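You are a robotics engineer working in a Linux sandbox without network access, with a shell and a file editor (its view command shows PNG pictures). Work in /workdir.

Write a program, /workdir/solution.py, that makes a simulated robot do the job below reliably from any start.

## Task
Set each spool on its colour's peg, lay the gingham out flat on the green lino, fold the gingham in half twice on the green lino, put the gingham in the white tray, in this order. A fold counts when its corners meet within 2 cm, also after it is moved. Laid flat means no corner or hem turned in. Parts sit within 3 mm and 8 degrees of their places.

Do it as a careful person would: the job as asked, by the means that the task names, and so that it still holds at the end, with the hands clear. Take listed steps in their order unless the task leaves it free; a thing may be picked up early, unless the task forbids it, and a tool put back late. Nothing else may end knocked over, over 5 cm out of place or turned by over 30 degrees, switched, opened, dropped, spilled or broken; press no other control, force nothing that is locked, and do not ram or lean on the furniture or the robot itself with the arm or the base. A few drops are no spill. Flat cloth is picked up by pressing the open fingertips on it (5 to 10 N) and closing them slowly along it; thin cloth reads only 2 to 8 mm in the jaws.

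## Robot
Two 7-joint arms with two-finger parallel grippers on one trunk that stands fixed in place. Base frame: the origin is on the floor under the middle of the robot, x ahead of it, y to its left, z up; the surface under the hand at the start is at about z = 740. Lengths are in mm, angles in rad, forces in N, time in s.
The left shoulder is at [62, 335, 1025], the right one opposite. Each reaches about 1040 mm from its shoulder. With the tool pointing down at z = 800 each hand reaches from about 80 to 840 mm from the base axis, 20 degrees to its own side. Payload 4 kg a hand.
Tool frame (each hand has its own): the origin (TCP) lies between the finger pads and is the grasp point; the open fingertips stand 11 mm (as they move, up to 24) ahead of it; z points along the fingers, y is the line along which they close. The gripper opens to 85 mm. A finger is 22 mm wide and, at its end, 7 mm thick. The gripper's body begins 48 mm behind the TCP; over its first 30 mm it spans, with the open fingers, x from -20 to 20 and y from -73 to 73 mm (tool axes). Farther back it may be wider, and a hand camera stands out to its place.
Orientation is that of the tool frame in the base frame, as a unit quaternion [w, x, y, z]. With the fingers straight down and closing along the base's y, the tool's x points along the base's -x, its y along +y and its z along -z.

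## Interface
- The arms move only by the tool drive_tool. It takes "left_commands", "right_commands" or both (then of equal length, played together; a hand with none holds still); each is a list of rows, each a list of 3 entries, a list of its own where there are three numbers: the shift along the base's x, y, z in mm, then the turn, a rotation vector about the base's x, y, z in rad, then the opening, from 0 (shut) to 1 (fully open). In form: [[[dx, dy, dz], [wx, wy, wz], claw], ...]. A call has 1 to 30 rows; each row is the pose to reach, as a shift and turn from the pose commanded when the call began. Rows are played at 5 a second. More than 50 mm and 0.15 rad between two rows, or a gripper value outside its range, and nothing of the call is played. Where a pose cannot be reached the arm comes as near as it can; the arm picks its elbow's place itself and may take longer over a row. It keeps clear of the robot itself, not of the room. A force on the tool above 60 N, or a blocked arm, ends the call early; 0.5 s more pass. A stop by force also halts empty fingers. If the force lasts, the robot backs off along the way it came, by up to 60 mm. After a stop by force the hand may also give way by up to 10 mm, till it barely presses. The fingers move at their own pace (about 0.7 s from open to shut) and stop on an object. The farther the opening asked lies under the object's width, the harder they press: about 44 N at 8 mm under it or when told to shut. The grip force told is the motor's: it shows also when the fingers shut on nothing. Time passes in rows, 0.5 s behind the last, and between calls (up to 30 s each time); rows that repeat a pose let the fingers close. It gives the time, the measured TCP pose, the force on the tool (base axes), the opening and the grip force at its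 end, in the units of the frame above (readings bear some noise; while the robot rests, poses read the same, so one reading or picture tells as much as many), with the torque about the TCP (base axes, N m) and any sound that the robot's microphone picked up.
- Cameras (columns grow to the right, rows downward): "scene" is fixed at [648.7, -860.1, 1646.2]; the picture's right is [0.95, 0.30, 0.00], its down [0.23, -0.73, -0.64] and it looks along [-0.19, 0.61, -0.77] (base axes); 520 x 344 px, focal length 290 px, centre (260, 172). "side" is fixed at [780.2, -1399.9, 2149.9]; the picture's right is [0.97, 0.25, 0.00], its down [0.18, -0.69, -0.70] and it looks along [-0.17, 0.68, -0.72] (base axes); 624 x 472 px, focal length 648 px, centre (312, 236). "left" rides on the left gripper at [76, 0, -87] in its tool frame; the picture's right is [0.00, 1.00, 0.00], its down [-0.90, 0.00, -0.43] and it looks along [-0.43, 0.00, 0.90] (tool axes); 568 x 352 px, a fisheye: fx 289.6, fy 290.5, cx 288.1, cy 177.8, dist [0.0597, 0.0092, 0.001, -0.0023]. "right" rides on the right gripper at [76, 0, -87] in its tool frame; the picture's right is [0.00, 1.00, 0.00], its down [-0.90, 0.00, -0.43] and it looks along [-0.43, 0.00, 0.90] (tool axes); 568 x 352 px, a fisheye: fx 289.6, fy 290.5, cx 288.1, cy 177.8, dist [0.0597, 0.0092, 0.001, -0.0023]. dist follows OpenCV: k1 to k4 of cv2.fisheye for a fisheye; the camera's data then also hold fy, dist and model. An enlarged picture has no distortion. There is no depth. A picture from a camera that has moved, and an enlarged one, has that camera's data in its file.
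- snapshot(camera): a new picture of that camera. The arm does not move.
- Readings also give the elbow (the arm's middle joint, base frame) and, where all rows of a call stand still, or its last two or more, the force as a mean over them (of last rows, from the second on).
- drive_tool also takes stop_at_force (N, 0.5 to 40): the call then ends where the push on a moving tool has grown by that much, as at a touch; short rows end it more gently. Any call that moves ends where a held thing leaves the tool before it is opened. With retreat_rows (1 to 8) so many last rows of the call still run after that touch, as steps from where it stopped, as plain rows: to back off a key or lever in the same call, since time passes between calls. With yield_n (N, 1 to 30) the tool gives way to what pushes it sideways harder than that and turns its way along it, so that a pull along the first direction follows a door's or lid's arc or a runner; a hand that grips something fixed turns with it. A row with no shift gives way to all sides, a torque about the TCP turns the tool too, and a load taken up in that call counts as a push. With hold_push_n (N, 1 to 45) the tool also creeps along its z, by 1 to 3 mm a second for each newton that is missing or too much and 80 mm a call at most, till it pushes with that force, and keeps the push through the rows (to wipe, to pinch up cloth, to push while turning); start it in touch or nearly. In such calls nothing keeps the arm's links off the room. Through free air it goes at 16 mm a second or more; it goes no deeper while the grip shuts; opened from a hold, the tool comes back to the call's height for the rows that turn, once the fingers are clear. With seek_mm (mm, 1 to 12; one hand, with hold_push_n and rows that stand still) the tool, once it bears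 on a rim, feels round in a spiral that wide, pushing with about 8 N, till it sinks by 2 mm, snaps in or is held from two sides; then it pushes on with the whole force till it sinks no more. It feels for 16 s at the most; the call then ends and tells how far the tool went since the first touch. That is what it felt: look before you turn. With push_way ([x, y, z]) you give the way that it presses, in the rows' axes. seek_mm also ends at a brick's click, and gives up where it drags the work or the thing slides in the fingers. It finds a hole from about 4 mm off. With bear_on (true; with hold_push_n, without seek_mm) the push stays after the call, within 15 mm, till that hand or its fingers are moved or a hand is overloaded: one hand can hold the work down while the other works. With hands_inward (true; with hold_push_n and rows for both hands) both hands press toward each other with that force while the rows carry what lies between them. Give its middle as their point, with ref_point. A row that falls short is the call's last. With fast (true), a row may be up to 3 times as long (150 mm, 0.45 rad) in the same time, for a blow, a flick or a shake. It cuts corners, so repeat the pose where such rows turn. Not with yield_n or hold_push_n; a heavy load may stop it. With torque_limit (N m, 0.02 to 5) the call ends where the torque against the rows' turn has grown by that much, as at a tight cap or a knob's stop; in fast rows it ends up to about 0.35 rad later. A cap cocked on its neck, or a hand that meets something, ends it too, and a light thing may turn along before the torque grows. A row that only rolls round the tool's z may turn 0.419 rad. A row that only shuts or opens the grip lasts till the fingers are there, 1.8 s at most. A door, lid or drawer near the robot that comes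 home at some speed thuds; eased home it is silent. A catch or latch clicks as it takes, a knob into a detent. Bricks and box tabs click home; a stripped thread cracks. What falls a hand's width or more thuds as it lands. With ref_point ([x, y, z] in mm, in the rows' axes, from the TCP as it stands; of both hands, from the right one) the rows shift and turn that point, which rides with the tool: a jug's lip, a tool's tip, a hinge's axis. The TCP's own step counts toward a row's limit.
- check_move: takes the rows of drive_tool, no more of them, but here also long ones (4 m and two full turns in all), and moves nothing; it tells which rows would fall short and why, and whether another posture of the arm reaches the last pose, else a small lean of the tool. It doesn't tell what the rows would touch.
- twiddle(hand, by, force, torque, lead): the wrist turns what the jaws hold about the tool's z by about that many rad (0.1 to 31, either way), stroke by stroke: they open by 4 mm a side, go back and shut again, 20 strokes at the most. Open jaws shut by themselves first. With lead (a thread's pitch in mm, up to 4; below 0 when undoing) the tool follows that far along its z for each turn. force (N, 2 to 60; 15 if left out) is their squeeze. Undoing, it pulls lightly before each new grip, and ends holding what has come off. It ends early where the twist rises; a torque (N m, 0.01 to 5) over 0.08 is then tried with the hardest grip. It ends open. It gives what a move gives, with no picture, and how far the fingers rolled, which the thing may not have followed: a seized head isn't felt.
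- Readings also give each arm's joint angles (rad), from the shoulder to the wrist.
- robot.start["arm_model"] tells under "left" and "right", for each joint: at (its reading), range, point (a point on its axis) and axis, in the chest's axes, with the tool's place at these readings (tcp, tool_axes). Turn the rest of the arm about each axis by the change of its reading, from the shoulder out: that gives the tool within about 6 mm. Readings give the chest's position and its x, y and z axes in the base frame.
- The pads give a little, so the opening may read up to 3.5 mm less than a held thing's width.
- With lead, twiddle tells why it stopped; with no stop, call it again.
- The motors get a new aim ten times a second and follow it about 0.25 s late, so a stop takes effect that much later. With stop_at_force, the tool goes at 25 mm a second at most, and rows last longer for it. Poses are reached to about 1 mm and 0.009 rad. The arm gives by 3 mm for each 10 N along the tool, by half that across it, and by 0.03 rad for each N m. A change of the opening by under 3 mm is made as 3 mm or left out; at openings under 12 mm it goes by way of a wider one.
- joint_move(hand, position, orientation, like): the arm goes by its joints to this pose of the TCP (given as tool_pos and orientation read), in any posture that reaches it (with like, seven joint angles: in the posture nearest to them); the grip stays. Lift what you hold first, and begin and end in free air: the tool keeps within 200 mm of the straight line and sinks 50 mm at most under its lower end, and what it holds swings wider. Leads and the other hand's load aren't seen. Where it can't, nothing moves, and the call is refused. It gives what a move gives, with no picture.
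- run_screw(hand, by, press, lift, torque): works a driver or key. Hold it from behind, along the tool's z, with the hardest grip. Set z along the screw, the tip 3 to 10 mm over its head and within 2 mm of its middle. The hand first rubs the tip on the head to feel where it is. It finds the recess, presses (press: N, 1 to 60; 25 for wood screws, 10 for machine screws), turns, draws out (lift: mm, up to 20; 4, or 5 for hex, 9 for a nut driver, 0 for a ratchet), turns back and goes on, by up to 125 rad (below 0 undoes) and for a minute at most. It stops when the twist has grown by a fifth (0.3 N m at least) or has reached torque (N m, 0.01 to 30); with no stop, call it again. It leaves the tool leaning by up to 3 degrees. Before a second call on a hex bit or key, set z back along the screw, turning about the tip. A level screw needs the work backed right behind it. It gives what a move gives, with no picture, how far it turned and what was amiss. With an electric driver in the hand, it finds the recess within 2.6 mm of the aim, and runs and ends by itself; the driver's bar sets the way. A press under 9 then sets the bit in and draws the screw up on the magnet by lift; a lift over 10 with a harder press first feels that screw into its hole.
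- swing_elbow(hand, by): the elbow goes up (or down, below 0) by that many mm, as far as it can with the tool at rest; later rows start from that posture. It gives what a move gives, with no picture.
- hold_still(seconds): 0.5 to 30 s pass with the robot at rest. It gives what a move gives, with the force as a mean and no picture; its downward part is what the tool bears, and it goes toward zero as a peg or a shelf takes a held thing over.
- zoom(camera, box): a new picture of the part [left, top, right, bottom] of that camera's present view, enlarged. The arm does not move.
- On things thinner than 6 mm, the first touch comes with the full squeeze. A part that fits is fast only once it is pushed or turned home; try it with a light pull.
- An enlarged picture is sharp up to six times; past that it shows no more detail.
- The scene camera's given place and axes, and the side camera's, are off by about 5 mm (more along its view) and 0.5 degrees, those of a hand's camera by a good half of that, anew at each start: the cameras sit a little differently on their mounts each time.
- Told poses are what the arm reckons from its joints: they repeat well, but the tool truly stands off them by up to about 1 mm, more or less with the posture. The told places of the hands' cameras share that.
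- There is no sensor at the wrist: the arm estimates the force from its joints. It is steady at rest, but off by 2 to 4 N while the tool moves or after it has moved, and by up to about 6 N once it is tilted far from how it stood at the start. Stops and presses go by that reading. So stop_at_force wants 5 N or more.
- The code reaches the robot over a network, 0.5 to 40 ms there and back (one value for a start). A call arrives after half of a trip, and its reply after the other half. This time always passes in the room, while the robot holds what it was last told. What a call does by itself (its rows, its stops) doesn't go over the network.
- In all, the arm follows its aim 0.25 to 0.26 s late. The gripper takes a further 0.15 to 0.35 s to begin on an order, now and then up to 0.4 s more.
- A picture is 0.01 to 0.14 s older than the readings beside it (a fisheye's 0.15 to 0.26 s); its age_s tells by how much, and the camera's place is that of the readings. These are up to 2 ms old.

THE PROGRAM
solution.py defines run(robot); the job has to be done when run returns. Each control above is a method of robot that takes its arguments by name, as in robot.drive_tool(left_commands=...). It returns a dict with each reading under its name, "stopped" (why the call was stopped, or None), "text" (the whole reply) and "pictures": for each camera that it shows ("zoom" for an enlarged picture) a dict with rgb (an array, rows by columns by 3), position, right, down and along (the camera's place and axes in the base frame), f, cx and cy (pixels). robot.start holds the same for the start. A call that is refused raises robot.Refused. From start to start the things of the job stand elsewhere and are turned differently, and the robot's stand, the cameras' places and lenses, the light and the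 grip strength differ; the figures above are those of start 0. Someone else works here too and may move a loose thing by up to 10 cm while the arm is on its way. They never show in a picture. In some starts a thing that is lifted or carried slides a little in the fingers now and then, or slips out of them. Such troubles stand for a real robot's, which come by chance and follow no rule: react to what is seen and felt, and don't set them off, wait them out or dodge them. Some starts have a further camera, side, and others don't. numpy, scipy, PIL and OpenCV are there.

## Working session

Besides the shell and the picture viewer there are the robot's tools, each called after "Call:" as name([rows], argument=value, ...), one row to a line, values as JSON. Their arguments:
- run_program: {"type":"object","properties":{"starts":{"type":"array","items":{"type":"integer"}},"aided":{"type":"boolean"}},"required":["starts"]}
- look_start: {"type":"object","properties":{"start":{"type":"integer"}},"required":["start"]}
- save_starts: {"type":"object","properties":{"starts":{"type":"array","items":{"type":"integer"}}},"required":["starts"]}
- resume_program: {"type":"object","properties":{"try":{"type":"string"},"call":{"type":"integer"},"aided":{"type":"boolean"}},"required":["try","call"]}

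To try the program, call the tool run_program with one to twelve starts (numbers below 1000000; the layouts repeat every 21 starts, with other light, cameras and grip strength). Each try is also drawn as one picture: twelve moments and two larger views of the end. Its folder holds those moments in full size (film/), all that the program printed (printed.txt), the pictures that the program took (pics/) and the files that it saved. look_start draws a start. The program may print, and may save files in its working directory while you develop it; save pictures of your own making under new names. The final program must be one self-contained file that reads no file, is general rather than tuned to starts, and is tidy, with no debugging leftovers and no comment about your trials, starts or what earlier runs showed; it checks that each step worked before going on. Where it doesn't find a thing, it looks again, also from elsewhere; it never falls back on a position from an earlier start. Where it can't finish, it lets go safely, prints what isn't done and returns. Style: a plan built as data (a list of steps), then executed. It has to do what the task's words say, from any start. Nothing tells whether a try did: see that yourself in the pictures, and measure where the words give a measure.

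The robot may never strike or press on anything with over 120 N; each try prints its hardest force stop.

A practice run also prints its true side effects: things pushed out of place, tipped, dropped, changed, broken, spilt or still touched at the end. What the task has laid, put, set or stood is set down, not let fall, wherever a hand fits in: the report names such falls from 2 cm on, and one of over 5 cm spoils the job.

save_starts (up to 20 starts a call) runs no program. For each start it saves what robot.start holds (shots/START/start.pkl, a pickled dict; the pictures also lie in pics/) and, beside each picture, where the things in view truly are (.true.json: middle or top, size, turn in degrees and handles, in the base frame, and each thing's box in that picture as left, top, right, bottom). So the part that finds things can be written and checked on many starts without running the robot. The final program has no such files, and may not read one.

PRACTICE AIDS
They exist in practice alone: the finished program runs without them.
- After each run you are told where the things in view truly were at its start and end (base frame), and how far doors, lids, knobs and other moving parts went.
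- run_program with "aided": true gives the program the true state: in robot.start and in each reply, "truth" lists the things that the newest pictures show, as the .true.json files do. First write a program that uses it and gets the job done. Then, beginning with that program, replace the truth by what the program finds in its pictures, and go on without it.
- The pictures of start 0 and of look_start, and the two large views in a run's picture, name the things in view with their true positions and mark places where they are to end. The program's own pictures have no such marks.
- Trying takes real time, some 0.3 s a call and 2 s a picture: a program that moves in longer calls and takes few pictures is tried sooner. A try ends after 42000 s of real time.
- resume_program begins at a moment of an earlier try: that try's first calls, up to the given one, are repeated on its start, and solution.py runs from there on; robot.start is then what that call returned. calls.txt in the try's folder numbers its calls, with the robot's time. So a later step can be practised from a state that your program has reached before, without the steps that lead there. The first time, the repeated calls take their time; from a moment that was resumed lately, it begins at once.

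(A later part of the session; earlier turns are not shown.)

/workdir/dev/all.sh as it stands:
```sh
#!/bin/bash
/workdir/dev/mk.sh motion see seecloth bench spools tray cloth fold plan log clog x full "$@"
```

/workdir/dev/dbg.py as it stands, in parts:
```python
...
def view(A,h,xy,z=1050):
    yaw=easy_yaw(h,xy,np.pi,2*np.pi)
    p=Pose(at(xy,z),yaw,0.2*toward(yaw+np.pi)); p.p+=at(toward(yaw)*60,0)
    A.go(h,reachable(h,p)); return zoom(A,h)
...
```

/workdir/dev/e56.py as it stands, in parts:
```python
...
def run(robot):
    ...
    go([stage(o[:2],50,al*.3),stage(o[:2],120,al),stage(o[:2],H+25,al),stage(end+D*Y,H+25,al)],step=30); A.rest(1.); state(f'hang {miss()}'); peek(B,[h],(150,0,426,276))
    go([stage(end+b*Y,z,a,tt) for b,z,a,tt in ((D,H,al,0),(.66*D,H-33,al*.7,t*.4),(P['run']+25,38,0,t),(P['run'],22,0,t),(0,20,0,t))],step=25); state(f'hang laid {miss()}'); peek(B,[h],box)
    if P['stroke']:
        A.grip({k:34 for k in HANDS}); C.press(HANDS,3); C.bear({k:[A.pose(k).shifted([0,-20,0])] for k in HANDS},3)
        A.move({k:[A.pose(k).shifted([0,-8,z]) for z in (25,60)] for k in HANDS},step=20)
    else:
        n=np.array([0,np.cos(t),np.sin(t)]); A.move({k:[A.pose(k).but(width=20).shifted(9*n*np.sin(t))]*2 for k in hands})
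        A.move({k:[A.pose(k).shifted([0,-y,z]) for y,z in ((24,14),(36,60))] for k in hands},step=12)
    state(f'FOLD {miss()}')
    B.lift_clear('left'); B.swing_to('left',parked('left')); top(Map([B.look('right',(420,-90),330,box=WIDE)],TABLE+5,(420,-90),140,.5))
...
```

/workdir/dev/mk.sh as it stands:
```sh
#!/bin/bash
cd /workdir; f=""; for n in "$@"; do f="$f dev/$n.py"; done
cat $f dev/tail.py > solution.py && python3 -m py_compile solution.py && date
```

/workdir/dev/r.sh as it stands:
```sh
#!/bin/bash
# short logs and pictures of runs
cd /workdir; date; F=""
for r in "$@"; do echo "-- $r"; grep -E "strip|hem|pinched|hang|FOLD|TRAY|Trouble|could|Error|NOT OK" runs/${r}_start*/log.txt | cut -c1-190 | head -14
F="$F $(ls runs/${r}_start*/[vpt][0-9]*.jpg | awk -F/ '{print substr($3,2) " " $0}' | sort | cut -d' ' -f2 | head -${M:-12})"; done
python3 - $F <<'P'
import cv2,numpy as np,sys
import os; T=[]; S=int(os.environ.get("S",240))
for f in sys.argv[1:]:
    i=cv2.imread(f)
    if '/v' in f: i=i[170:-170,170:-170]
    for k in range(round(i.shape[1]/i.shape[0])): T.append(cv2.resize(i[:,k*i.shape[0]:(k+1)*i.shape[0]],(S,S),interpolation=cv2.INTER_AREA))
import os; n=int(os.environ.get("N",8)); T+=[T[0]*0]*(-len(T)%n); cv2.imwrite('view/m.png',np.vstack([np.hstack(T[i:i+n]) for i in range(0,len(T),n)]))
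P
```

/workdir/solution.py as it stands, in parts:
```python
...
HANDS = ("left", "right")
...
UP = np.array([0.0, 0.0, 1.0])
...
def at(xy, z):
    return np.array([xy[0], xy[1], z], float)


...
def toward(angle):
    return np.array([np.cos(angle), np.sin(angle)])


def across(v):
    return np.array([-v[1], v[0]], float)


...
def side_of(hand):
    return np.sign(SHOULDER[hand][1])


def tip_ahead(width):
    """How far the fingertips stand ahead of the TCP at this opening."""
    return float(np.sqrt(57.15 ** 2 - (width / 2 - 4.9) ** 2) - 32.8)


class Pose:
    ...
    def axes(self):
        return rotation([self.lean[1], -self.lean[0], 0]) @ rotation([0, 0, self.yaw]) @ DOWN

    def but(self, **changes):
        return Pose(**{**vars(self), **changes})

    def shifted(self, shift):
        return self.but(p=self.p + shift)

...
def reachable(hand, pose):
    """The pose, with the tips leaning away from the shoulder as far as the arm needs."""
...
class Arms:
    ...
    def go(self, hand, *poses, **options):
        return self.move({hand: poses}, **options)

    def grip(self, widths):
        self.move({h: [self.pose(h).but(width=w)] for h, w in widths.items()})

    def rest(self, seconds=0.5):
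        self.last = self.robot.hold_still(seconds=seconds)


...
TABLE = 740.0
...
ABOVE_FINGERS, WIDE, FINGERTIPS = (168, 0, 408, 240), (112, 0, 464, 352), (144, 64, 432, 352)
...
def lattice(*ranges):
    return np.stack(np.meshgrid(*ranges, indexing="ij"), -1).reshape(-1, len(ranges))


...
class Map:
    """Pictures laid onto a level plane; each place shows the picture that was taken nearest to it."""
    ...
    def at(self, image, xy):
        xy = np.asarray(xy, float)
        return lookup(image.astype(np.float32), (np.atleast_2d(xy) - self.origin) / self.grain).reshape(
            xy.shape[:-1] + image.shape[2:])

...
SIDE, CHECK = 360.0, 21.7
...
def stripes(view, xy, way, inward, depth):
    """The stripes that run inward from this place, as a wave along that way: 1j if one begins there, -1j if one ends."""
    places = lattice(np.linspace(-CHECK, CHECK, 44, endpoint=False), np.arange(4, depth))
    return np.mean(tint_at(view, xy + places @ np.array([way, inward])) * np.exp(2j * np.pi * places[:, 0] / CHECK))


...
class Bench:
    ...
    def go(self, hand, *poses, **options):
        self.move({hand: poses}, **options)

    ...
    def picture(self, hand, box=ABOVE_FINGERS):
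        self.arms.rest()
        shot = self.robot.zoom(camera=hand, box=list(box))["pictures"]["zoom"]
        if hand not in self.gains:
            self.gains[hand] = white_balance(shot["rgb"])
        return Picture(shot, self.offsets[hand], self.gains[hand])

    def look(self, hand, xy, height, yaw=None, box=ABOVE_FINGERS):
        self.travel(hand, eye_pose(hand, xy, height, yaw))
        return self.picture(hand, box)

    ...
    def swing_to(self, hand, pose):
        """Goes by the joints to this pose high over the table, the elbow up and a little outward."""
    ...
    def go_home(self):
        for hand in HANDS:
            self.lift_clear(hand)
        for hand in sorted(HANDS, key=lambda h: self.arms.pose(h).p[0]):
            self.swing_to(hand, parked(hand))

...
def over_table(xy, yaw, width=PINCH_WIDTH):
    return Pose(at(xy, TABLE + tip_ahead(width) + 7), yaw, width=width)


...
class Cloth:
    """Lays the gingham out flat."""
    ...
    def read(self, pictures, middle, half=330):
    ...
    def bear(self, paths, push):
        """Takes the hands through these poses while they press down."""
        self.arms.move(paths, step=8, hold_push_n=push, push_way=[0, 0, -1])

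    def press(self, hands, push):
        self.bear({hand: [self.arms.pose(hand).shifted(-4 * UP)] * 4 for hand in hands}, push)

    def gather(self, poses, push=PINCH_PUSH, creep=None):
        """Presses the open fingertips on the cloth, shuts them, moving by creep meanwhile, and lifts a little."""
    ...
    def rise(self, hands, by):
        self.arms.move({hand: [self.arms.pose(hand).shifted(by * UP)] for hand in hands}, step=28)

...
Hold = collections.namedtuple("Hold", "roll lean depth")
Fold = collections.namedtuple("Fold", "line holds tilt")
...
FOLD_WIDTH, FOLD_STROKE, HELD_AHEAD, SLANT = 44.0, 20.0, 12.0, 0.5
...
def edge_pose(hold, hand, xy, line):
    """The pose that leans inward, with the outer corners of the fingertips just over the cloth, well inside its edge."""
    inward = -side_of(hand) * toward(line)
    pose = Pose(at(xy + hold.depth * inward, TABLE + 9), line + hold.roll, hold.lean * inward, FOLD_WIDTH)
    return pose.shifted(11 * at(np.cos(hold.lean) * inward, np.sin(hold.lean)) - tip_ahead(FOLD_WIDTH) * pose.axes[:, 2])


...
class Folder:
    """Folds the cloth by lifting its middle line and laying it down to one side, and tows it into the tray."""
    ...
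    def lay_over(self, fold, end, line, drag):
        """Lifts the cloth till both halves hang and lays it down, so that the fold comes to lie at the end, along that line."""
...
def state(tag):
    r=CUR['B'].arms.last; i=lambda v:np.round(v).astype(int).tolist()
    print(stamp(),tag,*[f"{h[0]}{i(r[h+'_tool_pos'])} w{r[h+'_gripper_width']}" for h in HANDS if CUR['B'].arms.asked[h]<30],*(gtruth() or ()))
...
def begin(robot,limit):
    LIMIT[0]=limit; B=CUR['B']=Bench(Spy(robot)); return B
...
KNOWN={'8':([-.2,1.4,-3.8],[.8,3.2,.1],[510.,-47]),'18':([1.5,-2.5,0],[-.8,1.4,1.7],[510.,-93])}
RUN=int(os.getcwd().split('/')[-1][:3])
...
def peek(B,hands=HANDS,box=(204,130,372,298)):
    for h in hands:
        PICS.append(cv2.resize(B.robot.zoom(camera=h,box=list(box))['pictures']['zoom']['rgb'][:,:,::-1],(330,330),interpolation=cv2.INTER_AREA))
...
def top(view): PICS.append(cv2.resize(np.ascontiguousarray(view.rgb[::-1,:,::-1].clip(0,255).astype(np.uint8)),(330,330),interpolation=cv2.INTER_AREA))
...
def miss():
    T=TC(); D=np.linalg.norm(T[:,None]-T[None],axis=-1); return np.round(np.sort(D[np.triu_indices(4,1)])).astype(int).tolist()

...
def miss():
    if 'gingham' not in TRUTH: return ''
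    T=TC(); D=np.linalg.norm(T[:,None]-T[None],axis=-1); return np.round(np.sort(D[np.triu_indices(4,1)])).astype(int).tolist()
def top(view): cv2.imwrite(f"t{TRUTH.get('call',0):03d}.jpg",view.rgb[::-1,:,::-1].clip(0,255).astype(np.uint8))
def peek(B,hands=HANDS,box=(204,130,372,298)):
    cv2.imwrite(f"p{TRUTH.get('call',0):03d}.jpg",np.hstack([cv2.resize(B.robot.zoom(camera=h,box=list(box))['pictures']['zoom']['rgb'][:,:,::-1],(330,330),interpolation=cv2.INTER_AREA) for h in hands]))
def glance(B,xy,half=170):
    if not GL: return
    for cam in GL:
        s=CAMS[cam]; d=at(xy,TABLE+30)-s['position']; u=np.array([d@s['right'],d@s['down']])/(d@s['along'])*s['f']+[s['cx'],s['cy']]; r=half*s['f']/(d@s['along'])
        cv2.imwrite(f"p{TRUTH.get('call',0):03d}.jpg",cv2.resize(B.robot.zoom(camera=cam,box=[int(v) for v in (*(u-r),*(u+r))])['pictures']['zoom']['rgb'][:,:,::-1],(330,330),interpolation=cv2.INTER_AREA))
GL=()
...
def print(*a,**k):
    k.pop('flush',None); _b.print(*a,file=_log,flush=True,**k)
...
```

View /workdir/view/m.png

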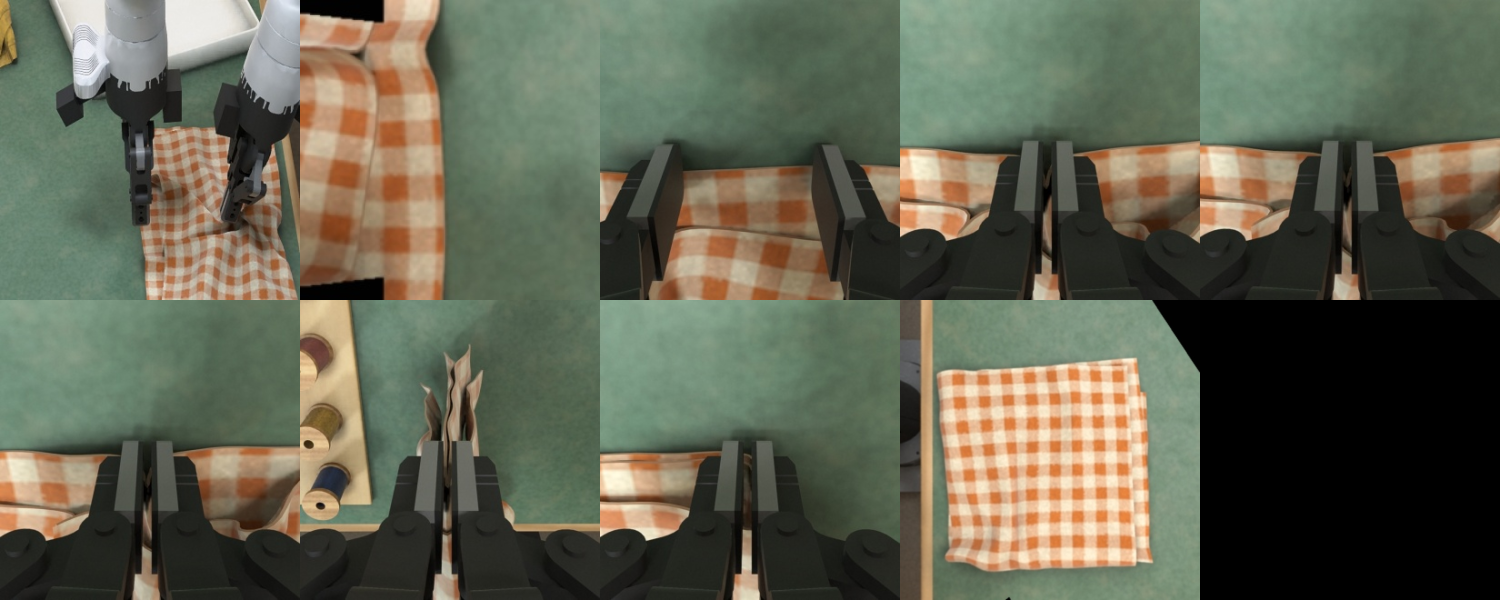

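```bash
cd /workdir; cat dev/seecloth.py dev/bench.py; cat dev/e46.py dev/clog.py dev/full.py dev/tail.py dev/plan.py
```

```text
# ---------------------------------------------------------------- finding the cloth

SIDE, CHECK = 360.0, 21.7
FROM_SIDE, FROM_HEM = 45.0, 10.0


class Hem:
    """A place at the cloth's edge, the way the edge runs there and the way into the cloth."""

    def __init__(self, xy, along, inward):
        self.xy, self.along, self.inward = xy, along, inward


class Corner:
    """A tip of an outline, the edges a little way from it, and how much it looks like a flat true corner (0 to 1)."""

    def __init__(self, xy, hems, quality):
        self.xy, self.hems, self.quality = xy, hems, quality

    def hem_toward(self, xy):
        return max(self.hems, key=lambda hem: hem.along @ (xy - self.xy))


def evenly(outline):
    """The outline as smooth points a millimetre apart, counterclockwise."""
    closed = np.vstack([outline, outline[:1]])
    closed[:-1] = np.mean([np.roll(outline, k, 0) for k in range(-2, 3)], 0)
    closed[-1] = closed[0]
    run = np.concatenate([[0], np.cumsum(np.linalg.norm(np.diff(closed, axis=0), axis=1))])
    points = np.column_stack([np.interp(np.arange(0, run[-1]), run, closed[:, i]) for i in (0, 1)])
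    return points if cv2.contourArea(points.astype(np.float32), oriented=True) > 0 else points[::-1]


def fit_edge(points):
    """The middle of the points, the way they run and how far they stray from that line."""
    middle = points.mean(0)
    _, spread, axes = np.linalg.svd(points - middle, full_matrices=False)
    return middle, axes[0] * np.sign(axes[0] @ (points[-1] - points[0])), spread[1] / np.sqrt(len(points))


def crossing(a, e, b, f):
    """Where the line through a along e meets the line through b along f."""
    return a + e * np.linalg.lstsq(np.column_stack([e, -f]), b - a, rcond=None)[0][0]


def tint_at(view, places):
    tint = view.at(np.log(view.rgb[..., 0] / view.rgb[..., 2]), places)
    return tint - tint.mean()


def checks_along(view, xy, edges):
    """The share of the pattern at a corner that is made up of stripes along its two edges."""
    places = lattice(*[np.arange(3, 44)] * 2)
    tint = tint_at(view, xy + places @ np.array(edges))
    powers = [max(abs(np.mean(tint * np.exp(2j * np.pi * places[:, i] / (CHECK * k)))) ** 2 for k in (0.89, 0.945, 1))
              for i in (0, 1)]
    return 4 * np.sqrt(powers[0] * powers[1]) / max(tint.var(), 1e-4)


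def stripes(view, xy, way, inward, depth):
    """The stripes that run inward from this place, as a wave along that way: 1j if one begins there, -1j if one ends."""
    places = lattice(np.linspace(-CHECK, CHECK, 44, endpoint=False), np.arange(4, depth))
    return np.mean(tint_at(view, xy + places @ np.array([way, inward])) * np.exp(2j * np.pi * places[:, 0] / CHECK))


def find_corners(view, outline):
    """The outline's tips, those most like a true corner first."""
    points = evenly(outline)
    ahead, behind = (np.roll(points, k, 0) - points for k in (-22, 22))
    angle = np.arctan2(ahead[:, 0] * behind[:, 1] - ahead[:, 1] * behind[:, 0], np.sum(ahead * behind, 1)) % (2 * np.pi)
    sharpest = np.min([np.roll(angle, k) for k in range(-22, 23)], 0)
    corners = []
    for i in np.flatnonzero((angle <= sharpest) & (angle < 2.4)):
        def edges(first, last):
            return [fit_edge(points[(i + s * np.arange(first, last)) % len(points)]) for s in (1, -1)]

        (a, e, stray_e), (b, f, stray_f) = edges(7, 44)
        meet = crossing(a, e, b, f)
        blunt = np.linalg.norm(points - meet, axis=1).min()
        xy = meet if blunt < 7 else points[i]
        shape = np.exp(-(e @ f / 0.45) ** 2 - (max(stray_e, stray_f) / 2.5) ** 2 - (max(blunt - 2.5, 0) / 5) ** 2)
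        beside = lattice([-9], np.arange(-9, 30, 3))
        free = view.at(view.seen & (view.warmth < 0.11), xy + np.vstack([beside, beside[:, ::-1]]) @ np.array([e, f]))
        hems = [Hem(middle + way * (FROM_SIDE - (middle - xy) @ way), way, s * across(way))
                for s, (middle, way, _) in zip((1, -1), edges(20, 75))]
        corners.append(Corner(xy, hems, shape * free.mean() ** 2 * checks_along(view, xy, (e, f))))
    return sorted(corners, key=lambda corner: -corner.quality)


class Sheet:
    """The four-sided figure that fits an outline, and how far the outline falls short of it."""

    def __init__(self, outline):
        points = evenly(outline)
        corners = cv2.boxPoints(cv2.minAreaRect(points.astype(np.float32))).astype(float)
        corners = np.array(sorted(corners, key=lambda corner: heading(corner - points.mean(0))))
        for band in (40, 15, 8):
            lines = []
            for a, b in zip(corners, np.roll(corners, -1, 0)):
                along, inside = (points - a) @ (b - a) / norm(b - a) ** 2, (points - a) @ across(unit(b - a))
                near = (abs(along - 0.5) < 0.42) & (abs(inside) < band)
                lines.append(fit_edge(points[near])[:2] if near.sum() > 30 else (a, unit(b - a)))
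            corners = np.array([crossing(*lines[i - 1], *lines[i]) for i in range(4)])
        self.corners, self.middle, self.area = corners, corners.mean(0), area(outline)
        self.sides = np.linalg.norm(np.roll(corners, -1, 0) - corners, axis=1)
        rims = [np.linspace(corners[i - 1], corners[i], 80) for i in range(4)]
        self.flaw = -min(cv2.pointPolygonTest(points.astype(np.float32), tuple(p), True) for p in np.vstack(rims))

    def is_flat(self):
        return self.sides.min() > SIDE - 12 and self.flaw < 8 and 0.995 < self.area / SIDE ** 2 < 1.1

    def edge_middles(self, way):
        """The middles of the four edges, counterclockwise from the one that lies that way."""
        middles = (self.corners + np.roll(self.corners, -1, 0)) / 2
        return np.roll(middles, -np.argmax(middles @ way), 0)

    def extent(self, way):
        """The lengths of the two sides that run most nearly that way."""
        first = np.argmax((np.roll(self.corners, -1, 0) - self.corners) @ way / self.sides)
        return self.sides[[first, first - 2]]


# ---------------------------------------------------------------- the hands at the table

LOOK_LEAN = 0.245
CLEAR_Z = TABLE + 125
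HOME_POSTURE = [-0.3, 0.25, -0.25, 1.55, 0.05, 1.38, 0.0]


class Trouble(Exception):
    """A move or a grip did not go as it should."""


def hand_shape(pose):
    """Balls (x, y, z, radius) that fill the hand."""
    half, tip = pose.width / 2, tip_ahead(pose.width)
    finger = [(x, half + 4.5, tip - back, 4.5) for x in (-7, 0, 7) for back in (4.5, 12)]
    finger += [(x, half + 8, tip - back, 8) for x in (-4, 4) for back in (22, 34)]
    finger += [(0, half + 16, -28, 16), (0, 25 + half / 2, -55, 22)]
    body = [(0, 0, -70, 25), (0, 0, -105, 45), (0, 0, -150, 48), (0, 0, -200, 48), (0, 0, -260, 50),
            (76, 0, -98, 28), (50, 0, -125, 28), (-45, 0, -135, 26)]
    balls = np.concatenate([finger, np.array(finger) * [1, -1, 1, 1], body])
    return np.column_stack([pose.p + balls[:, :3] @ pose.axes.T, balls[:, 3]])


def clearance(view, levels, pose):
    """The hand's least distance from the things in levels, which maps a height to the distance from those that high."""
    balls, least = hand_shape(pose), 1e3
    for height, distance in levels.items():
        over = np.maximum(balls[:, 2] - height, 0)
        low = over < balls[:, 3]
        if low.any():
            least = min(least, (view.at(distance, balls[low, :2]) - np.sqrt(balls[low, 3] ** 2 - over[low] ** 2)).min())
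    return least


def eye_pose(hand, xy, height, yaw=None, width=FULL_OPENING):
    """The pose in which the hand's camera looks down on this place from that height over the table."""
    yaw = mid_yaw(hand, xy) if yaw is None else easy_yaw(hand, xy, yaw)
    pose = Pose((0, 0, 0), yaw, -LOOK_LEAN * toward(yaw), width)
    pose = pose.but(p=at(xy, TABLE + height) - pose.axes @ CAMERA_AT)
    wrist = pose.p - HAND_LENGTH * pose.axes[:, 2] - SHOULDER[hand]
    return pose.shifted(unit(wrist) * (np.clip(norm(wrist), 285, 690) - norm(wrist)))


def parked(hand):
    place = np.array([400.0, side_of(hand) * 480, TABLE + 330])
    return Pose(place, mid_yaw(hand, place))


class Bench:
    """The robot's hands and cameras, and what they have seen of the table."""

    def __init__(self, robot):
        self.robot, self.arms = robot, Arms(robot)
        self.offsets, self.gains = {hand: np.zeros(3) for hand in HANDS}, {}
        self.overview, self.table = [], None

    def move(self, paths, **options):
        if not self.arms.move(paths, **options):
            raise Trouble(self.arms.last["stopped"] or "a pose is out of reach")

    def go(self, hand, *poses, **options):
        self.move({hand: poses}, **options)

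    def travel(self, hand, goal, height=CLEAR_Z):
        """Goes to the goal by a way that stays over what is on the table."""
        now = self.arms.pose(hand)
        rise, fall = (pose.but(p=at(pose.p, max(pose.p[2], height))) for pose in (now, goal))
        steps = [rise] if now.p[2] < height - 5 else []
        steps += [within_reach(hand, rise.blend(fall, t)) for t in (0.25, 0.5, 0.75)] + [fall]
        if goal.p[2] < height:
            steps += [fall.blend(goal, t) for t in (0.4, 0.7, 0.88, 1)]
        self.go(hand, *steps)

    def travel_both(self, goals):
        """Takes the hands to their goals together, over what is on the table."""
        paths = {}
        for hand, goal in goals.items():
            rise, fall = (pose.but(p=at(pose.p, max(pose.p[2], CLEAR_Z))) for pose in (self.arms.pose(hand), goal))
            paths[hand] = [within_reach(hand, rise.blend(fall, t)) for t in (0, 0.25, 0.5, 0.75)]
            paths[hand] += [fall, fall.blend(goal, 0.5), fall.blend(goal, 0.85), goal]
        self.move(paths)

    def picture(self, hand, box=ABOVE_FINGERS):
        self.arms.rest()
        shot = self.robot.zoom(camera=hand, box=list(box))["pictures"]["zoom"]
        if hand not in self.gains:
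            self.gains[hand] = white_balance(shot["rgb"])
        return Picture(shot, self.offsets[hand], self.gains[hand])

    def look(self, hand, xy, height, yaw=None, box=ABOVE_FINGERS):
        self.travel(hand, eye_pose(hand, xy, height, yaw))
        return self.picture(hand, box)

    def park(self, hand):
        """Takes the hand out of the other one's way."""
        if norm(self.arms.pose(hand).p - parked(hand).p) > 20:
            self.travel(hand, parked(hand))

    def lift_clear(self, hand):
        """Raises the hand well over everything on the table, its fingers pointing down."""
        now = self.arms.pose(hand)
        if now.p[2] < TABLE + 240:
            first = now.but(p=now.p + 45 * UP, lean=now.lean * min(1, 0.8 / max(norm(now.lean), 0.1)))
            middle = mid_yaw(hand, now.p)
            high = Pose(at(now.p, TABLE + 260), np.clip(now.yaw, middle - 2, middle + 2), width=now.width)
            self.arms.go(hand, first, reachable(hand, within_reach(hand, high)))

    def swing_to(self, hand, pose):
        """Goes by the joints to this pose high over the table, the elbow up and a little outward."""
        self.lift_clear(hand)
        x, y, z, w = Rotation.from_matrix(pose.axes).as_quat()
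        try:
            self.arms.last = self.robot.joint_move(hand=hand, position=pose.p.tolist(), orientation=[w, x, y, z],
                                                   like=HOME_POSTURE)
        except self.robot.Refused:
            self.arms.go(hand, pose)

    def go_home(self):
        for hand in HANDS:
            self.lift_clear(hand)
        for hand in sorted(HANDS, key=lambda h: self.arms.pose(h).p[0]):
            self.swing_to(hand, parked(hand))

    def untwist(self):
        """Goes home if an arm has worked itself into a twisted posture."""
        for hand in HANDS:
            _, shoulder, upper_arm, _, forearm, wrist, _ = self.arms.last[hand + "_joint angles"]
            if max(abs(upper_arm), abs(forearm)) > 1.2 or wrist < 0 or shoulder < -0.45:
                print(stamp(), "untwist", hand, self.arms.last[hand + "_joint angles"])  # dev
                return self.go_home()

    def look_with_both(self, places, height):
        """A wide picture from each hand, the cameras on the inner side."""
        self.travel_both({hand: eye_pose(hand, xy, height, np.pi / 2 + np.pi * (hand == "right"))
                          for hand, xy in zip(HANDS, places)})
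        return [self.picture(hand, WIDE) for hand in HANDS]

    def survey(self):
        """Looks the whole table over and finds the lino."""
        self.map_table(self.look_with_both(((530, 330), (530, -230)), 500) +
                       self.look_with_both(((530, 50), (530, -510)), 500))

    def get_ready(self):
        self.go_home()
        self.survey()
        self.calibrate()

    def calibrate(self):
        """Measures where the hands' cameras sit, against bare lino."""
        for hand in HANDS:
            self.park(other(hand))
            reach = np.linalg.norm(self.table.xy - SHOULDER[hand][:2], axis=-1)
            aim = self.free_place(self.table, (480, 0), (reach < 570) & (self.table.xy[..., 0] > 380)) + [60, 0]
            self.travel(hand, Pose(at(aim, TABLE + 130), easy_yaw(hand, aim, np.pi, 2 * np.pi)))
            self.offsets[hand] = camera_offset(self.picture(hand, FINGERTIPS))
        for hand, picture in zip(itertools.cycle(HANDS), self.overview):
            picture.eye = picture.eye + self.offsets[hand] @ picture.axes
        self.map_table(self.overview)
        self.park("right")

    def map_table(self, pictures):
        self.overview, self.table = pictures, Map(pictures, TABLE, (540, -85), np.array([400, 640]), 2.0)
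        view = self.table
        patches = [patch for patch in view.outlines(view.grown(view.grown(view.lino, -8), 8)) if area(patch) > 60 ** 2]
        if not patches or area(patches[0]) < 300 ** 2:
            raise Trouble("the green lino is not in sight")
        self.lino = view.filled(cv2.boxPoints(cv2.minAreaRect(np.vstack(patches).astype(np.float32))))

    def on_lino(self, xy, margin=0.0):
        return self.table.at(self.table.grown(self.lino, margin), xy) > 0.5

    def free_place(self, view, near, allowed, ignored=False):
        """A place on the lino with plenty of room round it, drawn toward near."""
        bare = view.grown(view.grown(view.lino | ignored, 3), -3) & self.on_lino(view.xy)
        merit = np.minimum(view.distance(~bare), 130) - 0.15 * np.linalg.norm(view.xy - near, axis=-1)
        return view.xy[np.unravel_index(np.where(allowed, merit, -1e4).argmax(), merit.shape)]


def within_reach(hand, pose):
    """The pose, raised if that takes the wrist far enough from the shoulder."""
    wrist = pose.p - HAND_LENGTH * pose.axes[:, 2] - SHOULDER[hand]
    return pose.shifted(UP * max(np.sqrt(max(275 ** 2 - wrist[:2] @ wrist[:2], 0)) - wrist[2], 0) * (norm(wrist) < 275))


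def off_shoulder(hand, pose):
    """The pose, leaning about its TCP toward the shoulder as far as it takes to keep the wrist from there."""
    inward = unit(SHOULDER[hand][:2] - pose.p[:2])
    for angle in np.arange(0, 0.6, 0.03):
        trial = pose.but(lean=pose.lean + angle * inward)
        if norm(trial.p - HAND_LENGTH * trial.axes[:, 2] - SHOULDER[hand]) > 275:
            return trial
    return pose
def run(robot):
    global GL; GL=('side',)
    B=begin(robot,3000); l,r,p=KNOWN[os.getcwd().split('start')[-1]]; B.offsets={'left':np.array(l),'right':np.array(r)}
    B.arms.rest(); B.survey(); S=Spools(B); B.park('right'); S.find_stand()
    T=Tray(B); C=Cloth(B,S,T); F=Folder(C,T); C.make_room()
    if RUN in FROM_FLAT:
        C.sheet=Sheet(C.find()[0]); state(f'flat {C.sheet.sides}'); F.fold_once()
    else:
        C.sheet=Sheet(C.inspect(np.array([420.,-47]))[0]); state(f'strip {C.sheet.sides}')
    F.fold_twice(); F.put_away()
FROM_FLAT=()

def gtruth():
    g=TRUTH.get('gingham')
    return (np.round(g['own_corners']).astype(int).tolist(),g['lies_open']) if g else None
SHOWN=[0]; CUR={}
def show(view,outline,corners,tag=''):
    im=np.ascontiguousarray(view.rgb[:,:,::-1].clip(0,255).astype(np.uint8)); px=lambda p:tuple(np.round((np.array(p[:2])-view.origin)/view.grain).astype(int).tolist())
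    cv2.polylines(im,[np.round((outline-view.origin)/view.grain).astype(np.int32)],True,(255,0,0),1)
    g=gtruth()
    for t in g[0] if g else []: cv2.circle(im,px(t),6,(255,0,255),2)
    im=np.ascontiguousarray(im[::-1])
    for c in corners:
        if c.quality>0.04:
            x,y=px(c.xy-24*unit(c.hems[0].along+c.hems[1].along)); cv2.putText(im,'%d'%(100*c.quality),(x-12,len(im)-y+6),0,0.75,(0,255,255),2)
    SHOWN[0]+=1; big=len(im)>280
    cv2.imwrite(f"{'v' if big else 'c'}{TRUTH.get('call',0):03d}.jpg",im)
    print(stamp(),'see' if big else ' close',[(np.round(c.xy).astype(int).tolist(),round(float(c.quality),2))+((round(min(norm(c.xy-t[:2]) for t in g[0])),) if g else ()) for c in corners[:4 if big else 1] if c.quality>0.04],g[1] if g and big else '')
def state(tag):
    r=CUR['B'].arms.last; i=lambda v:np.round(v).astype(int).tolist()
    print(stamp(),tag,*[f"{h[0]}{i(r[h+'_tool_pos'])} w{r[h+'_gripper_width']}" for h in HANDS if CUR['B'].arms.asked[h]<30],*(gtruth() or ()))
FINE=[0]
def ENOUGH(): return FINE[0]>=0
def begin(robot,limit):
    LIMIT[0]=limit; B=CUR['B']=Bench(Spy(robot)); return B

SKIP=(); LIM=1000
def dev_plan(robot,plan):
    B=CUR['B']=plan[0].act.__self__; B.robot=B.arms.robot=Spy(robot); LIMIT[0]=LIM
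    if 1 in SKIP: plan[1]=plan[1]._replace(act=plan[1].act.__self__.find_stand)
    return [s for i,s in enumerate(plan) if i==1 or i not in SKIP]
def miss():
    if 'gingham' not in TRUTH: return ''
    T=TC(); D=np.linalg.norm(T[:,None]-T[None],axis=-1); return np.round(np.sort(D[np.triu_indices(4,1)])).astype(int).tolist()
def top(view): cv2.imwrite(f"t{TRUTH.get('call',0):03d}.jpg",view.rgb[::-1,:,::-1].clip(0,255).astype(np.uint8))
def peek(B,hands=HANDS,box=(204,130,372,298)):
    cv2.imwrite(f"p{TRUTH.get('call',0):03d}.jpg",np.hstack([cv2.resize(B.robot.zoom(camera=h,box=list(box))['pictures']['zoom']['rgb'][:,:,::-1],(330,330),interpolation=cv2.INTER_AREA) for h in hands]))
def glance(B,xy,half=170):
    if not GL: return
    for cam in GL:
        s=CAMS[cam]; d=at(xy,TABLE+30)-s['position']; u=np.array([d@s['right'],d@s['down']])/(d@s['along'])*s['f']+[s['cx'],s['cy']]; r=half*s['f']/(d@s['along'])
        cv2.imwrite(f"p{TRUTH.get('call',0):03d}.jpg",cv2.resize(B.robot.zoom(camera=cam,box=[int(v) for v in (*(u-r),*(u+r))])['pictures']['zoom']['rgb'][:,:,::-1],(330,330),interpolation=cv2.INTER_AREA))
GL=()
CAMS={'side':dict(position=np.array([780.2,-1399.9,2149.9]),right=np.array([.97,.25,0]),down=np.array([.18,-.69,-.70]),along=np.array([-.17,.68,-.72]),f=648,cx=312,cy=236)}

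import builtins as _b, traceback as _tb
_log=open('log.txt','w')
def print(*a,**k):
    k.pop('flush',None); _b.print(*a,file=_log,flush=True,**k)
_run=run
def run(robot):
    try: _run(robot)
    except SystemExit: print('ABORT')
    except Exception: print(_tb.format_exc()); _b.print('EXC')


# ---------------------------------------------------------------- the plan

Step = collections.namedtuple("Step", "name act let_go steps_back")
MOST_SETBACKS = 8


def make_plan(bench):
    spools, tray = Spools(bench), Tray(bench)
    cloth = Cloth(bench, spools, tray)
    folder = Folder(cloth, tray)
    return [
        Step("look the table over", bench.get_ready, bench.go_home, 0),
        Step("set each spool on its peg", spools.set_all, spools.recover, 0),
        Step("make room on the lino", cloth.make_room, cloth.let_go, 0),
        Step("lay the gingham out flat", cloth.lay_flat, cloth.let_go, 0),
        Step("fold the gingham in half", folder.fold_once, cloth.let_go, 1),
        Step("fold it in half again", folder.fold_twice, cloth.let_go, 2),
        Step("put the gingham in the tray", folder.put_away, cloth.let_go, 3),
        Step("see that the spools are still on their pegs", spools.set_all, spools.recover, 0),
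        Step("take the hands clear", bench.go_home, bench.go_home, 0),
    ]


def run(robot):
    plan, done, setbacks = make_plan(Bench(robot)), 0, 0
    plan = dev_plan(robot, plan)  # dev
    while done < len(plan):
        step = plan[done]
        try:
            print(stamp(), "==", step.name)  # dev
            step.act()
            done += 1
        except Exception as trouble:
            print(_tb.format_exc()[-500:]) if not isinstance(trouble, Trouble) else 0  # dev
            print(f"could not {step.name}: {trouble}")
            with contextlib.suppress(Trouble, robot.Refused):
                step.let_go()
            done, setbacks = done - step.steps_back, setbacks + 1
            if setbacks > MOST_SETBACKS:
                print("not done:", "; ".join(left.name for left in plan[done:]))
                return
    print("the job is done")
```

```bash
cd /workdir; sed -n 1,175p dev/see.py; cat dev/e59.py | head -40
```

```text
# ---------------------------------------------------------------- pictures

TABLE = 740.0
LINO = np.array([121.0, 145.0, 120.0])
CAMERA_AXES = np.array([[0, 1, 0], [-0.9025, 0, -0.4306], [-0.4306, 0, 0.9025]])
ABOVE_FINGERS, WIDE, FINGERTIPS = (168, 0, 408, 240), (112, 0, 464, 352), (144, 64, 432, 352)


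def lookup(image, pixels):
    """The image's values at these (column, row) places."""
    pixels = np.asarray(pixels, np.float32)
    grid = pixels.reshape(-1, pixels.shape[-2], 2)
    values = cv2.remap(image, grid, None, cv2.INTER_LINEAR, borderMode=cv2.BORDER_REPLICATE)
    return values.reshape(pixels.shape[:-1] + image.shape[2:])


def blur(image, sigma):
    return cv2.GaussianBlur(image.astype(np.float32), (0, 0), sigma)


def circle(count):
    angles = np.arange(count) * 2 * np.pi / count
    return np.stack([np.cos(angles), np.sin(angles)], -1)


def lattice(*ranges):
    return np.stack(np.meshgrid(*ranges, indexing="ij"), -1).reshape(-1, len(ranges))


class Picture:
    """An enlarged picture of a hand's camera, which truly sits off its told place by offset."""

    def __init__(self, shot, offset, gains):
        self.rgb = np.minimum(shot["rgb"] * gains, 255).astype(np.float32)
        self.axes = np.array([shot["right"], shot["down"], shot["along"]])
        self.eye = np.array(shot["position"]) + np.array(offset) @ self.axes
        self.f, self.centre = shot["f"], np.array([shot["cx"], shot["cy"]])

    def sample(self, points):
        """The colours at these points, and whether each shows in the picture clear of the fingers."""
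        seen_from = (points - self.eye) @ self.axes.T
        slopes = seen_from[..., :2] / np.maximum(seen_from[..., 2:], 1)
        pixels = slopes * self.f + self.centre
        inside = np.all((pixels > 1) & (pixels < len(self.rgb) - 2), -1)
        clear = (slopes[..., 1] < 0.11) | ((abs(slopes[..., 0]) < 0.27) & (slopes[..., 1] < 0.55))
        return lookup(self.rgb, pixels), inside & clear

    def onto(self, point, z):
        """Where the line of sight through this point crosses the height z."""
        ray = point - self.eye
        return (self.eye + ray * (z - self.eye[2]) / ray[2])[:2]


def camera_offset(picture):
    """How far a hand's camera sits off its told place (its own axes), from the outline of the open pads."""
    half, tip, face = 11.3, 9.7, 42.6
    edge = [((x, face, tip), (0, 0, 1)) for x in np.linspace(-7, 7, 8)]
    edge += [((-half, face, z), (-1, 0, 0)) for z in np.linspace(tip - 24, tip - 4, 8)]
    edge += [((half, face + y, tip), (0.3, 0, 0.3)) for y in np.linspace(0.5, 2.5, 6)]
    points, outward = np.concatenate([edge, np.array(edge) * [1, -1, 1]]).transpose(1, 0, 2)
    light = np.log(blur(picture.rgb[..., 1], 1.5) + 10)

    def light_at(places, offsets):
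        seen = ((places - CAMERA_AT) @ CAMERA_AXES.T)[None] - offsets[:, None]
        return lookup(light, seen[..., :2] / seen[..., 2:] * picture.f + picture.centre)

    best = np.zeros(3)
    for span, count, step in ((9, 29, 2.5), (1.5, 13, 1.2), (0.5, 11, 1.0)):
        offsets = best + lattice(*[np.linspace(-span, span, count)] * 3)
        contrast = light_at(points + step * outward, offsets) - light_at(points - step * outward, offsets)
        best = offsets[np.clip(contrast, -0.2, 0.6).mean(1).argmax()]
    return best


def lino_colour(*samples):
    """The lino's colour in the first of these sets of colours that shows enough of it."""
    for rgb in samples:
        red, green, blue = rgb.T
        greenish = (green > 0.54 * (red + blue)) & (abs(red / (green + 1) - 0.85) < 0.23) & (abs(blue / (green + 1) - 0.8) < 0.17)
        if (greenish & (green > 40)).sum() > 0.03 * len(rgb):
            return np.median(rgb[greenish & (green > 40)], 0)
    return LINO


def white_balance(rgb):
    """The gains that take the colour cast out of a camera, from a picture that shows the lino."""
    gains = LINO / lino_colour(np.asarray(rgb, np.float32)[::3, ::3].reshape(-1, 3))
    return gains / gains.min()


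class Map:
    """Pictures laid onto a level plane; each place shows the picture that was taken nearest to it."""

    def __init__(self, pictures, z, middle, half, grain=1.0):
        self.z, self.grain, self.origin = z, grain, np.array(middle[:2], float) - half
        xs, ys = (self.origin[i] + np.arange(0, 2 * np.broadcast_to(half, 2)[i], grain) for i in (0, 1))
        self.xy = np.stack(np.meshgrid(xs, ys), -1)
        points = np.dstack([self.xy, np.full(self.xy.shape[:2], z)])
        self.rgb, best = np.zeros(points.shape, np.float32), np.full(points.shape[:2], np.inf)
        ground = np.ones_like(self.rgb)
        for picture in pictures:
            rgb, seen = picture.sample(points)
            far = np.linalg.norm(points - picture.eye, axis=-1)
            better = seen & (far < best)
            self.rgb[better], best[better] = rgb[better], far[better]
            ground[better] = lino_colour(rgb[seen][::7], picture.rgb[::5, ::5].reshape(-1, 3))
        self.seen = np.isfinite(best)
        self.rgb = blur(self.rgb, 0.7) + 1
        self.hue, self.saturation, self.light = cv2.split(cv2.cvtColor(self.rgb, cv2.COLOR_RGB2HSV))
        self.ground = blur(ground, 0.7) + 1
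        tint = np.log(self.rgb / self.ground)
        self.shade = np.exp(tint[..., 1])
        glare = (self.rgb[..., 0] > 248) | ((self.rgb[..., 0] > 215) & (self.shade > 1.26))
        self.warmth = np.maximum(tint[..., 0] - tint[..., 1], np.where(glare, 0.2, -np.inf)).astype(np.float32)
        self.lino = self.seen & self.hued(65, 195, 0.05) & (self.warmth < 0.11) & (self.shade > 0.3)

    def hued(self, low, high, saturation):
        return ((self.hue - low) % 360 < (high - low) % 360) & (self.saturation > saturation)

    def colour(self, name):
        """Where the map shows this colour of thread or disc."""
        return self.seen & {
            "red": self.hued(335, 14, 0.35),
            "green": self.hued(95, 165, 0.3) & (self.warmth < -0.17),
            "blue": self.hued(200, 250, 0.35),
            "yellow": self.hued(39, 72, 0.4),
            "black": (self.saturation < 0.25) & (self.shade < 0.72) & (self.warmth > 0.08),
        }[name]

    def at(self, image, xy):
        xy = np.asarray(xy, float)
        return lookup(image.astype(np.float32), (np.atleast_2d(xy) - self.origin) / self.grain).reshape(
            xy.shape[:-1] + image.shape[2:])

    def distance(self, mask):
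        """How far each place is from the mask."""
        return np.minimum(cv2.distanceTransform((~mask).astype(np.uint8), cv2.DIST_L2, 5), 1e4) * self.grain

    def grown(self, mask, by):
        return self.distance(mask) <= by if by > 0 else self.distance(~mask) > -by

    def box(self, middle, way, half_length, half_width):
        offset = self.xy - middle
        return (abs(offset @ way) <= half_length) & (abs(offset @ across(way)) <= half_width)

    def spot(self, middle, radius):
        return np.linalg.norm(self.xy - middle, axis=-1) <= radius

    def outlines(self, mask):
        """The outline of each patch in the mask, the largest first."""
        found, _ = cv2.findContours(mask.astype(np.uint8), cv2.RETR_EXTERNAL, cv2.CHAIN_APPROX_NONE)
        return [self.origin + c[:, 0] * self.grain for c in sorted(found, key=cv2.contourArea, reverse=True)]

    def filled(self, outline):
        mask = np.zeros(self.seen.shape, np.uint8)
        cv2.fillPoly(mask, [np.round((outline - self.origin) / self.grain).astype(np.int32)], 1)
        return mask > 0

    def gingham(self, wood=False):
        """Where the map shows cloth with orange and pale checks; where wood is known to lie, only well inside the checks."""
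        warm = self.seen & (self.warmth > 0.11) & (self.shade > 0.35)
        orange = warm & self.hued(8, 36, 0.2) & (self.saturation > blur(self.saturation, 9 / self.grain) + 0.12)
        pale = warm & (self.shade > 0.9) & (self.saturation < blur(self.saturation, 9 / self.grain) - 0.08)
        checked = np.minimum(blur(orange, 12 / self.grain), blur(pale, 12 / self.grain)) > 0.07
        core = self.grown(self.grown(checked & warm, -14), 14)
        cloth = warm & self.grown(core, 14) & (self.grown(core, -10) | np.logical_not(wood))
        return np.any([self.filled(outline) for outline in self.outlines(cloth)] + [np.zeros_like(cloth)], 0)


def area(outline):
    return cv2.contourArea(outline.astype(np.float32))


def run(robot):
    B=begin(robot,3000); l,r,p=KNOWN[os.getcwd().split('start')[-1]]; B.offsets={'left':np.array(l),'right':np.array(r)}
    A=B.arms; A.rest(); C=Cloth(B,None,None)
    P=dict(push=6,lo=.45,do=14,wq=44,dq=17,lq=0,dy=0,seed=0); P.update(VAR.get(RUN,{})); print(P)
    O,Q=np.array([321.,-51.6]),np.array([511.,-52.5+P['dy']]); X=toward(0)
    poses={'left':edge_pose(Hold(0,P['lo'],P['do']),'left',O,np.pi),'right':edge_pose(Hold(0,P['lq'],P['dq']),'right',Q,np.pi).but(width=P['wq'])}
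    for h in reversed(HANDS): B.swing_to(h,reachable(h,poses[h].shifted(at(45*side_of(h)*-X,180))))
    for ks in ((['left'],['right']) if P['seed'] else (HANDS,)):
        B.move({k:[poses[k].shifted(30*UP),poses[k]] for k in ks}); n=P['push']; C.press(ks,n); C.bear({k:[A.pose(k).but(width=0)] for k in ks},n); C.rise(ks,P['seed'] or 14)
    state('pinched'); peek(B,['right'],(224,130,352,258))
    B.move({k:[A.pose(k).shifted(z*UP) for z in (90,168)] for k in HANDS},step=30); A.rest(1.); state(f'hang {miss()}'); peek(B,['right'],(184,60,392,268))
VAR={140:dict(dq=17),141:dict(dq=26),142:dict(dq=20,dy=2.5),143:dict(dq=20,dy=-2.5),144:dict(dq=6,seed=28)}
```

```bash
cd /workdir; cat > dev/e63.py <<'E'
def edge_at(view, xy, inward):
    places = np.arange(-25, 25, 0.5)
    cloth = view.at(~view.lino, xy + lattice(places, np.arange(-8, 9, 2)) @ np.array([inward, across(inward)]))
    return xy + places[np.flatnonzero(cloth.reshape(len(places), -1).mean(1) < 0.5).max(initial=0)] * inward
def run(robot):
    global GL; GL=('side',)
    B=begin(robot,3000); l,r,p=KNOWN[os.getcwd().split('start')[-1]]; B.offsets={'left':np.array(l),'right':np.array(r)}
    A=B.arms; A.rest(); C=Cloth(B,None,None); F=Folder(C,None); F.depth=178.
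    P=dict(s=80,w=36,push=6,pull=16,rise=20,lap=11,w2=44,back=14,tilt=.7,lq=0); P.update(VAR.get(RUN,{})); print(P)
    O,Q=np.array([321.,-51.6]),np.array([511.,-52.5]); X=toward(0); Y=toward(np.pi/2); box=(184,100,392,308); h='right'
    hold={'left':Hold(0,.4,14),'right':Hold(0,P['lq'],P['lap']-22)}
    over={k:edge_pose(hold[k],k,e,np.pi).shifted(50*UP).but(width=85) for k,e in zip(HANDS,(O,Q))}
    for hand in reversed(HANDS): B.swing_to(hand, reachable(hand, over[hand].shifted(at(45 * side_of(hand) * -X, 130))))
    B.go(h,over[h]); v=Map([B.picture(h,FINGERTIPS)],TABLE+2,Q,60,.5); top(v); w0=stripes(v,Q,Y,-X,26); print('hem',edge_at(v,Q,-X),np.angle(w0)/2/np.pi*CHECK); wave=1j*np.sign(w0.imag)
    B.go(h,reachable(h,over[h].shifted([90,-60,60])))
    mid=over_table(O+P['s']*X,np.pi/2,P['w']); C.gather({'left':mid},P['push'])
    now=A.pose('left'); tip=at(O+(P['s']-P['pull'])*X,TABLE+P['rise']); p=now.but(lean=.45*X); p=p.shifted(tip-p.p-tip_ahead(0)*p.axes[:,2])
    B.go('left',p,step=10); state('pulled')
    B.go(h,over[h]); v=Map([B.picture(h,FINGERTIPS)],TABLE+2,Q,60,.5); top(v); glance(B,(O+Q)/2,150)
    hem=edge_at(v,Q,-X); seen=stripes(v,hem,Y,-X,11); hem=hem+np.angle(seen/wave)/2/np.pi*CHECK*Y; print('hem',hem,abs(seen))
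    pose=edge_pose(hold[h],h,hem,np.pi).but(width=P['w2']); B.go(h,pose.shifted(20*UP),pose); C.press([h],6); peek(B,[h],box)
    C.bear({h:[A.pose(h).but(width=0)]},6); C.rise([h],10); state('pinched')
    A.go('left',A.pose('left').shifted([P['back'],0,8-P['rise']])); A.grip({'left':30}); C.rise(['left'],30); peek(B,[h],box)
    B.go('left',over['left'].shifted(25*UP),over['left']); v=Map([B.picture('left',FINGERTIPS)],TABLE+2,O,60,.5); top(v)
    O=edge_at(v,O,X); seen=stripes(v,O,Y,X,26); O=O+np.angle(seen/wave)/2/np.pi*CHECK*Y; print('hem O',O,abs(seen))
    pose=edge_pose(hold['left'],'left',O,np.pi); B.go('left',pose.shifted(20*UP),pose); C.press(['left'],6)
    C.bear({'left':[A.pose('left').but(width=0)]},6); C.rise(['left'],10); state('pinched'); glance(B,(O+Q)/2,150)
    near=F.lay_over(Fold(np.pi,hold,P['tilt']),np.array([400.,-120]),np.pi/2+SLANT,320); state(f'FOLD {miss()}')
    B.go_home(); top(Map([B.look('right',near,330,box=WIDE)],TABLE+5,near,150,.5))
VAR={}
E
dev/all.sh e63; python3 -c "import ast;ast.parse(open('solution.py').read())"
```

```text
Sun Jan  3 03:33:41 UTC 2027
```

Call:
resume_program(try="106_start8", call=164, aided=true)

```text
start 8: the program ran to its end; ended at 427 s after 47 calls; force stops 0; side effects: none; picture: runs/148_start8/film.png
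truly, at the start (base frame, mm): red linen spool middle [493.0, 207.0, 769.0], turned -90.0 degrees; green linen spool middle [641.0, 231.0, 769.0], turned -14.0 degrees; blue linen spool middle [373.0, 207.0, 769.0], turned -90.0 degrees; yellow linen spool middle [433.0, 207.0, 769.0], turned -90.0 degrees; black linen spool middle [553.0, 207.0, 769.0], turned -90.0 degrees; gingham middle [778.0, 235.0, 759.0], its own corners [[781.0, 200.0, 742.0], [794.0, 108.0, 756.0], [798.0, 100.0, 763.0], [672.0, 289.0, 741.0]], 27% lying open; green lino top [590.0, -85.0, 740.0], turned -90.0 degrees; fabric tray top [476.0, -430.0, 744.0], turned -73.0 degrees; thread stand middle [493.0, 295.0, 772.0], turned -90.0 degrees; thread board middle [493.0, 255.0, 744.0], turned -90.0 degrees; white tray middle [476.0, -430.0, 755.0], turned -73.0 degrees; yellow painting t-shirt middle [766.0, -410.0, 775.0], its own corners (two of the hem, then the upper outer ends) [[847.0, -415.0, 742.0], [771.0, -433.0, 741.0], [750.0, -312.0, 741.0], [827.0, -483.0, 743.0]], the middle of its top edge [674.0, -357.0, 742.0], 17% lying open
truly, at the end (base frame, mm): red linen spool middle [493.0, 207.0, 769.0], turned -90.0 degrees; green linen spool middle [672.0, 236.0, 754.0], turned -90.0 degrees; blue linen spool middle [373.0, 207.0, 769.0], turned -90.0 degrees; yellow linen spool middle [433.0, 207.0, 769.0], turned -90.0 degrees; black linen spool middle [553.0, 207.0, 769.0], turned -90.0 degrees; gingham middle [464.0, -79.0, 748.0], its own corners [[562.0, -148.0, 742.0], [580.0, -109.0, 741.0], [577.0, -129.0, 741.0], [542.0, -146.0, 752.0]], 25% lying open; green lino top [590.0, -85.0, 740.0], turned -90.0 degrees; fabric tray top [476.0, -430.0, 744.0], turned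 -73.0 degrees; thread stand middle [493.0, 295.0, 772.0], turned -90.0 degrees; white tray middle [476.0, -430.0, 755.0], turned -73.0 degrees; thread board middle [493.0, 255.0, 744.0], turned -90.0 degrees
```

```bash
cd /workdir; S=300 N=5 M=12 dev/r.sh 148 >/dev/null; cut -c1-200 runs/148_start8/log.txt
```

```text
{'s': 80, 'w': 36, 'push': 6, 'pull': 16, 'rise': 20, 'lap': 11, 'w2': 44, 'back': 14, 'tilt': 0.7, 'lq': 0}
hem [516.5 -52.5] -5.257455750211826
[12 t355] pinched l[402, -52, 791] w3.2 [[502, 112, 741], [506, -220, 741], [508, -222, 742], [502, 104, 748]] 0.42
[13 t356] pulled l[374, -52, 781] w2.8 [[500, 105, 741], [504, -214, 741], [505, -214, 743], [500, 98, 748]] 0.42
hem [486.5 -42.1] 0.10582486605406723
[22 t368] pinched l[374, -52, 781] w2.8 r[486, -42, 773] w2.8 [[515, 81, 741], [520, -195, 741], [523, -195, 742], [512, 56, 751]] 0.42
hem O [326.  -55.2] 0.14233798531725597
[33 t385] pinched l[342, -55, 776] w2.0 r[486, -42, 774] w2.8 [[505, 84, 741], [513, -198, 741], [517, -197, 742], [505, 60, 750]] 0.41
[36 t392] hang l[638, 96, 951] w2.0 r[708, -33, 952] w2.4 [[741, -44, 802], [713, -30, 766], [715, -39, 771], [735, -30, 819]] 0.08
[38 t399] laid [20, 24, 25, 42, 44, 56] l[358, -57, 769] w2.0 r[428, -185, 770] w2.4 [[561, -149, 741], [580, -109, 741], [576, -129, 741], [540, -147, 753]] 0.24
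[40 t402] left [20, 22, 24, 40, 43, 54] l[340, -67, 833] w20.0 r[409, -196, 833] w20.4 [[562, -148, 742], [580, -109, 741], [577, -129, 741], [542, -146, 752]] 0.25
[40 t402] FOLD [20, 22, 24, 40, 43, 54] l[340, -67, 833] w20.0 r[409, -196, 833] w20.4 [[562, -148, 742], [580, -109, 741], [577, -129, 741], [542, -146, 752]] 0.25
```

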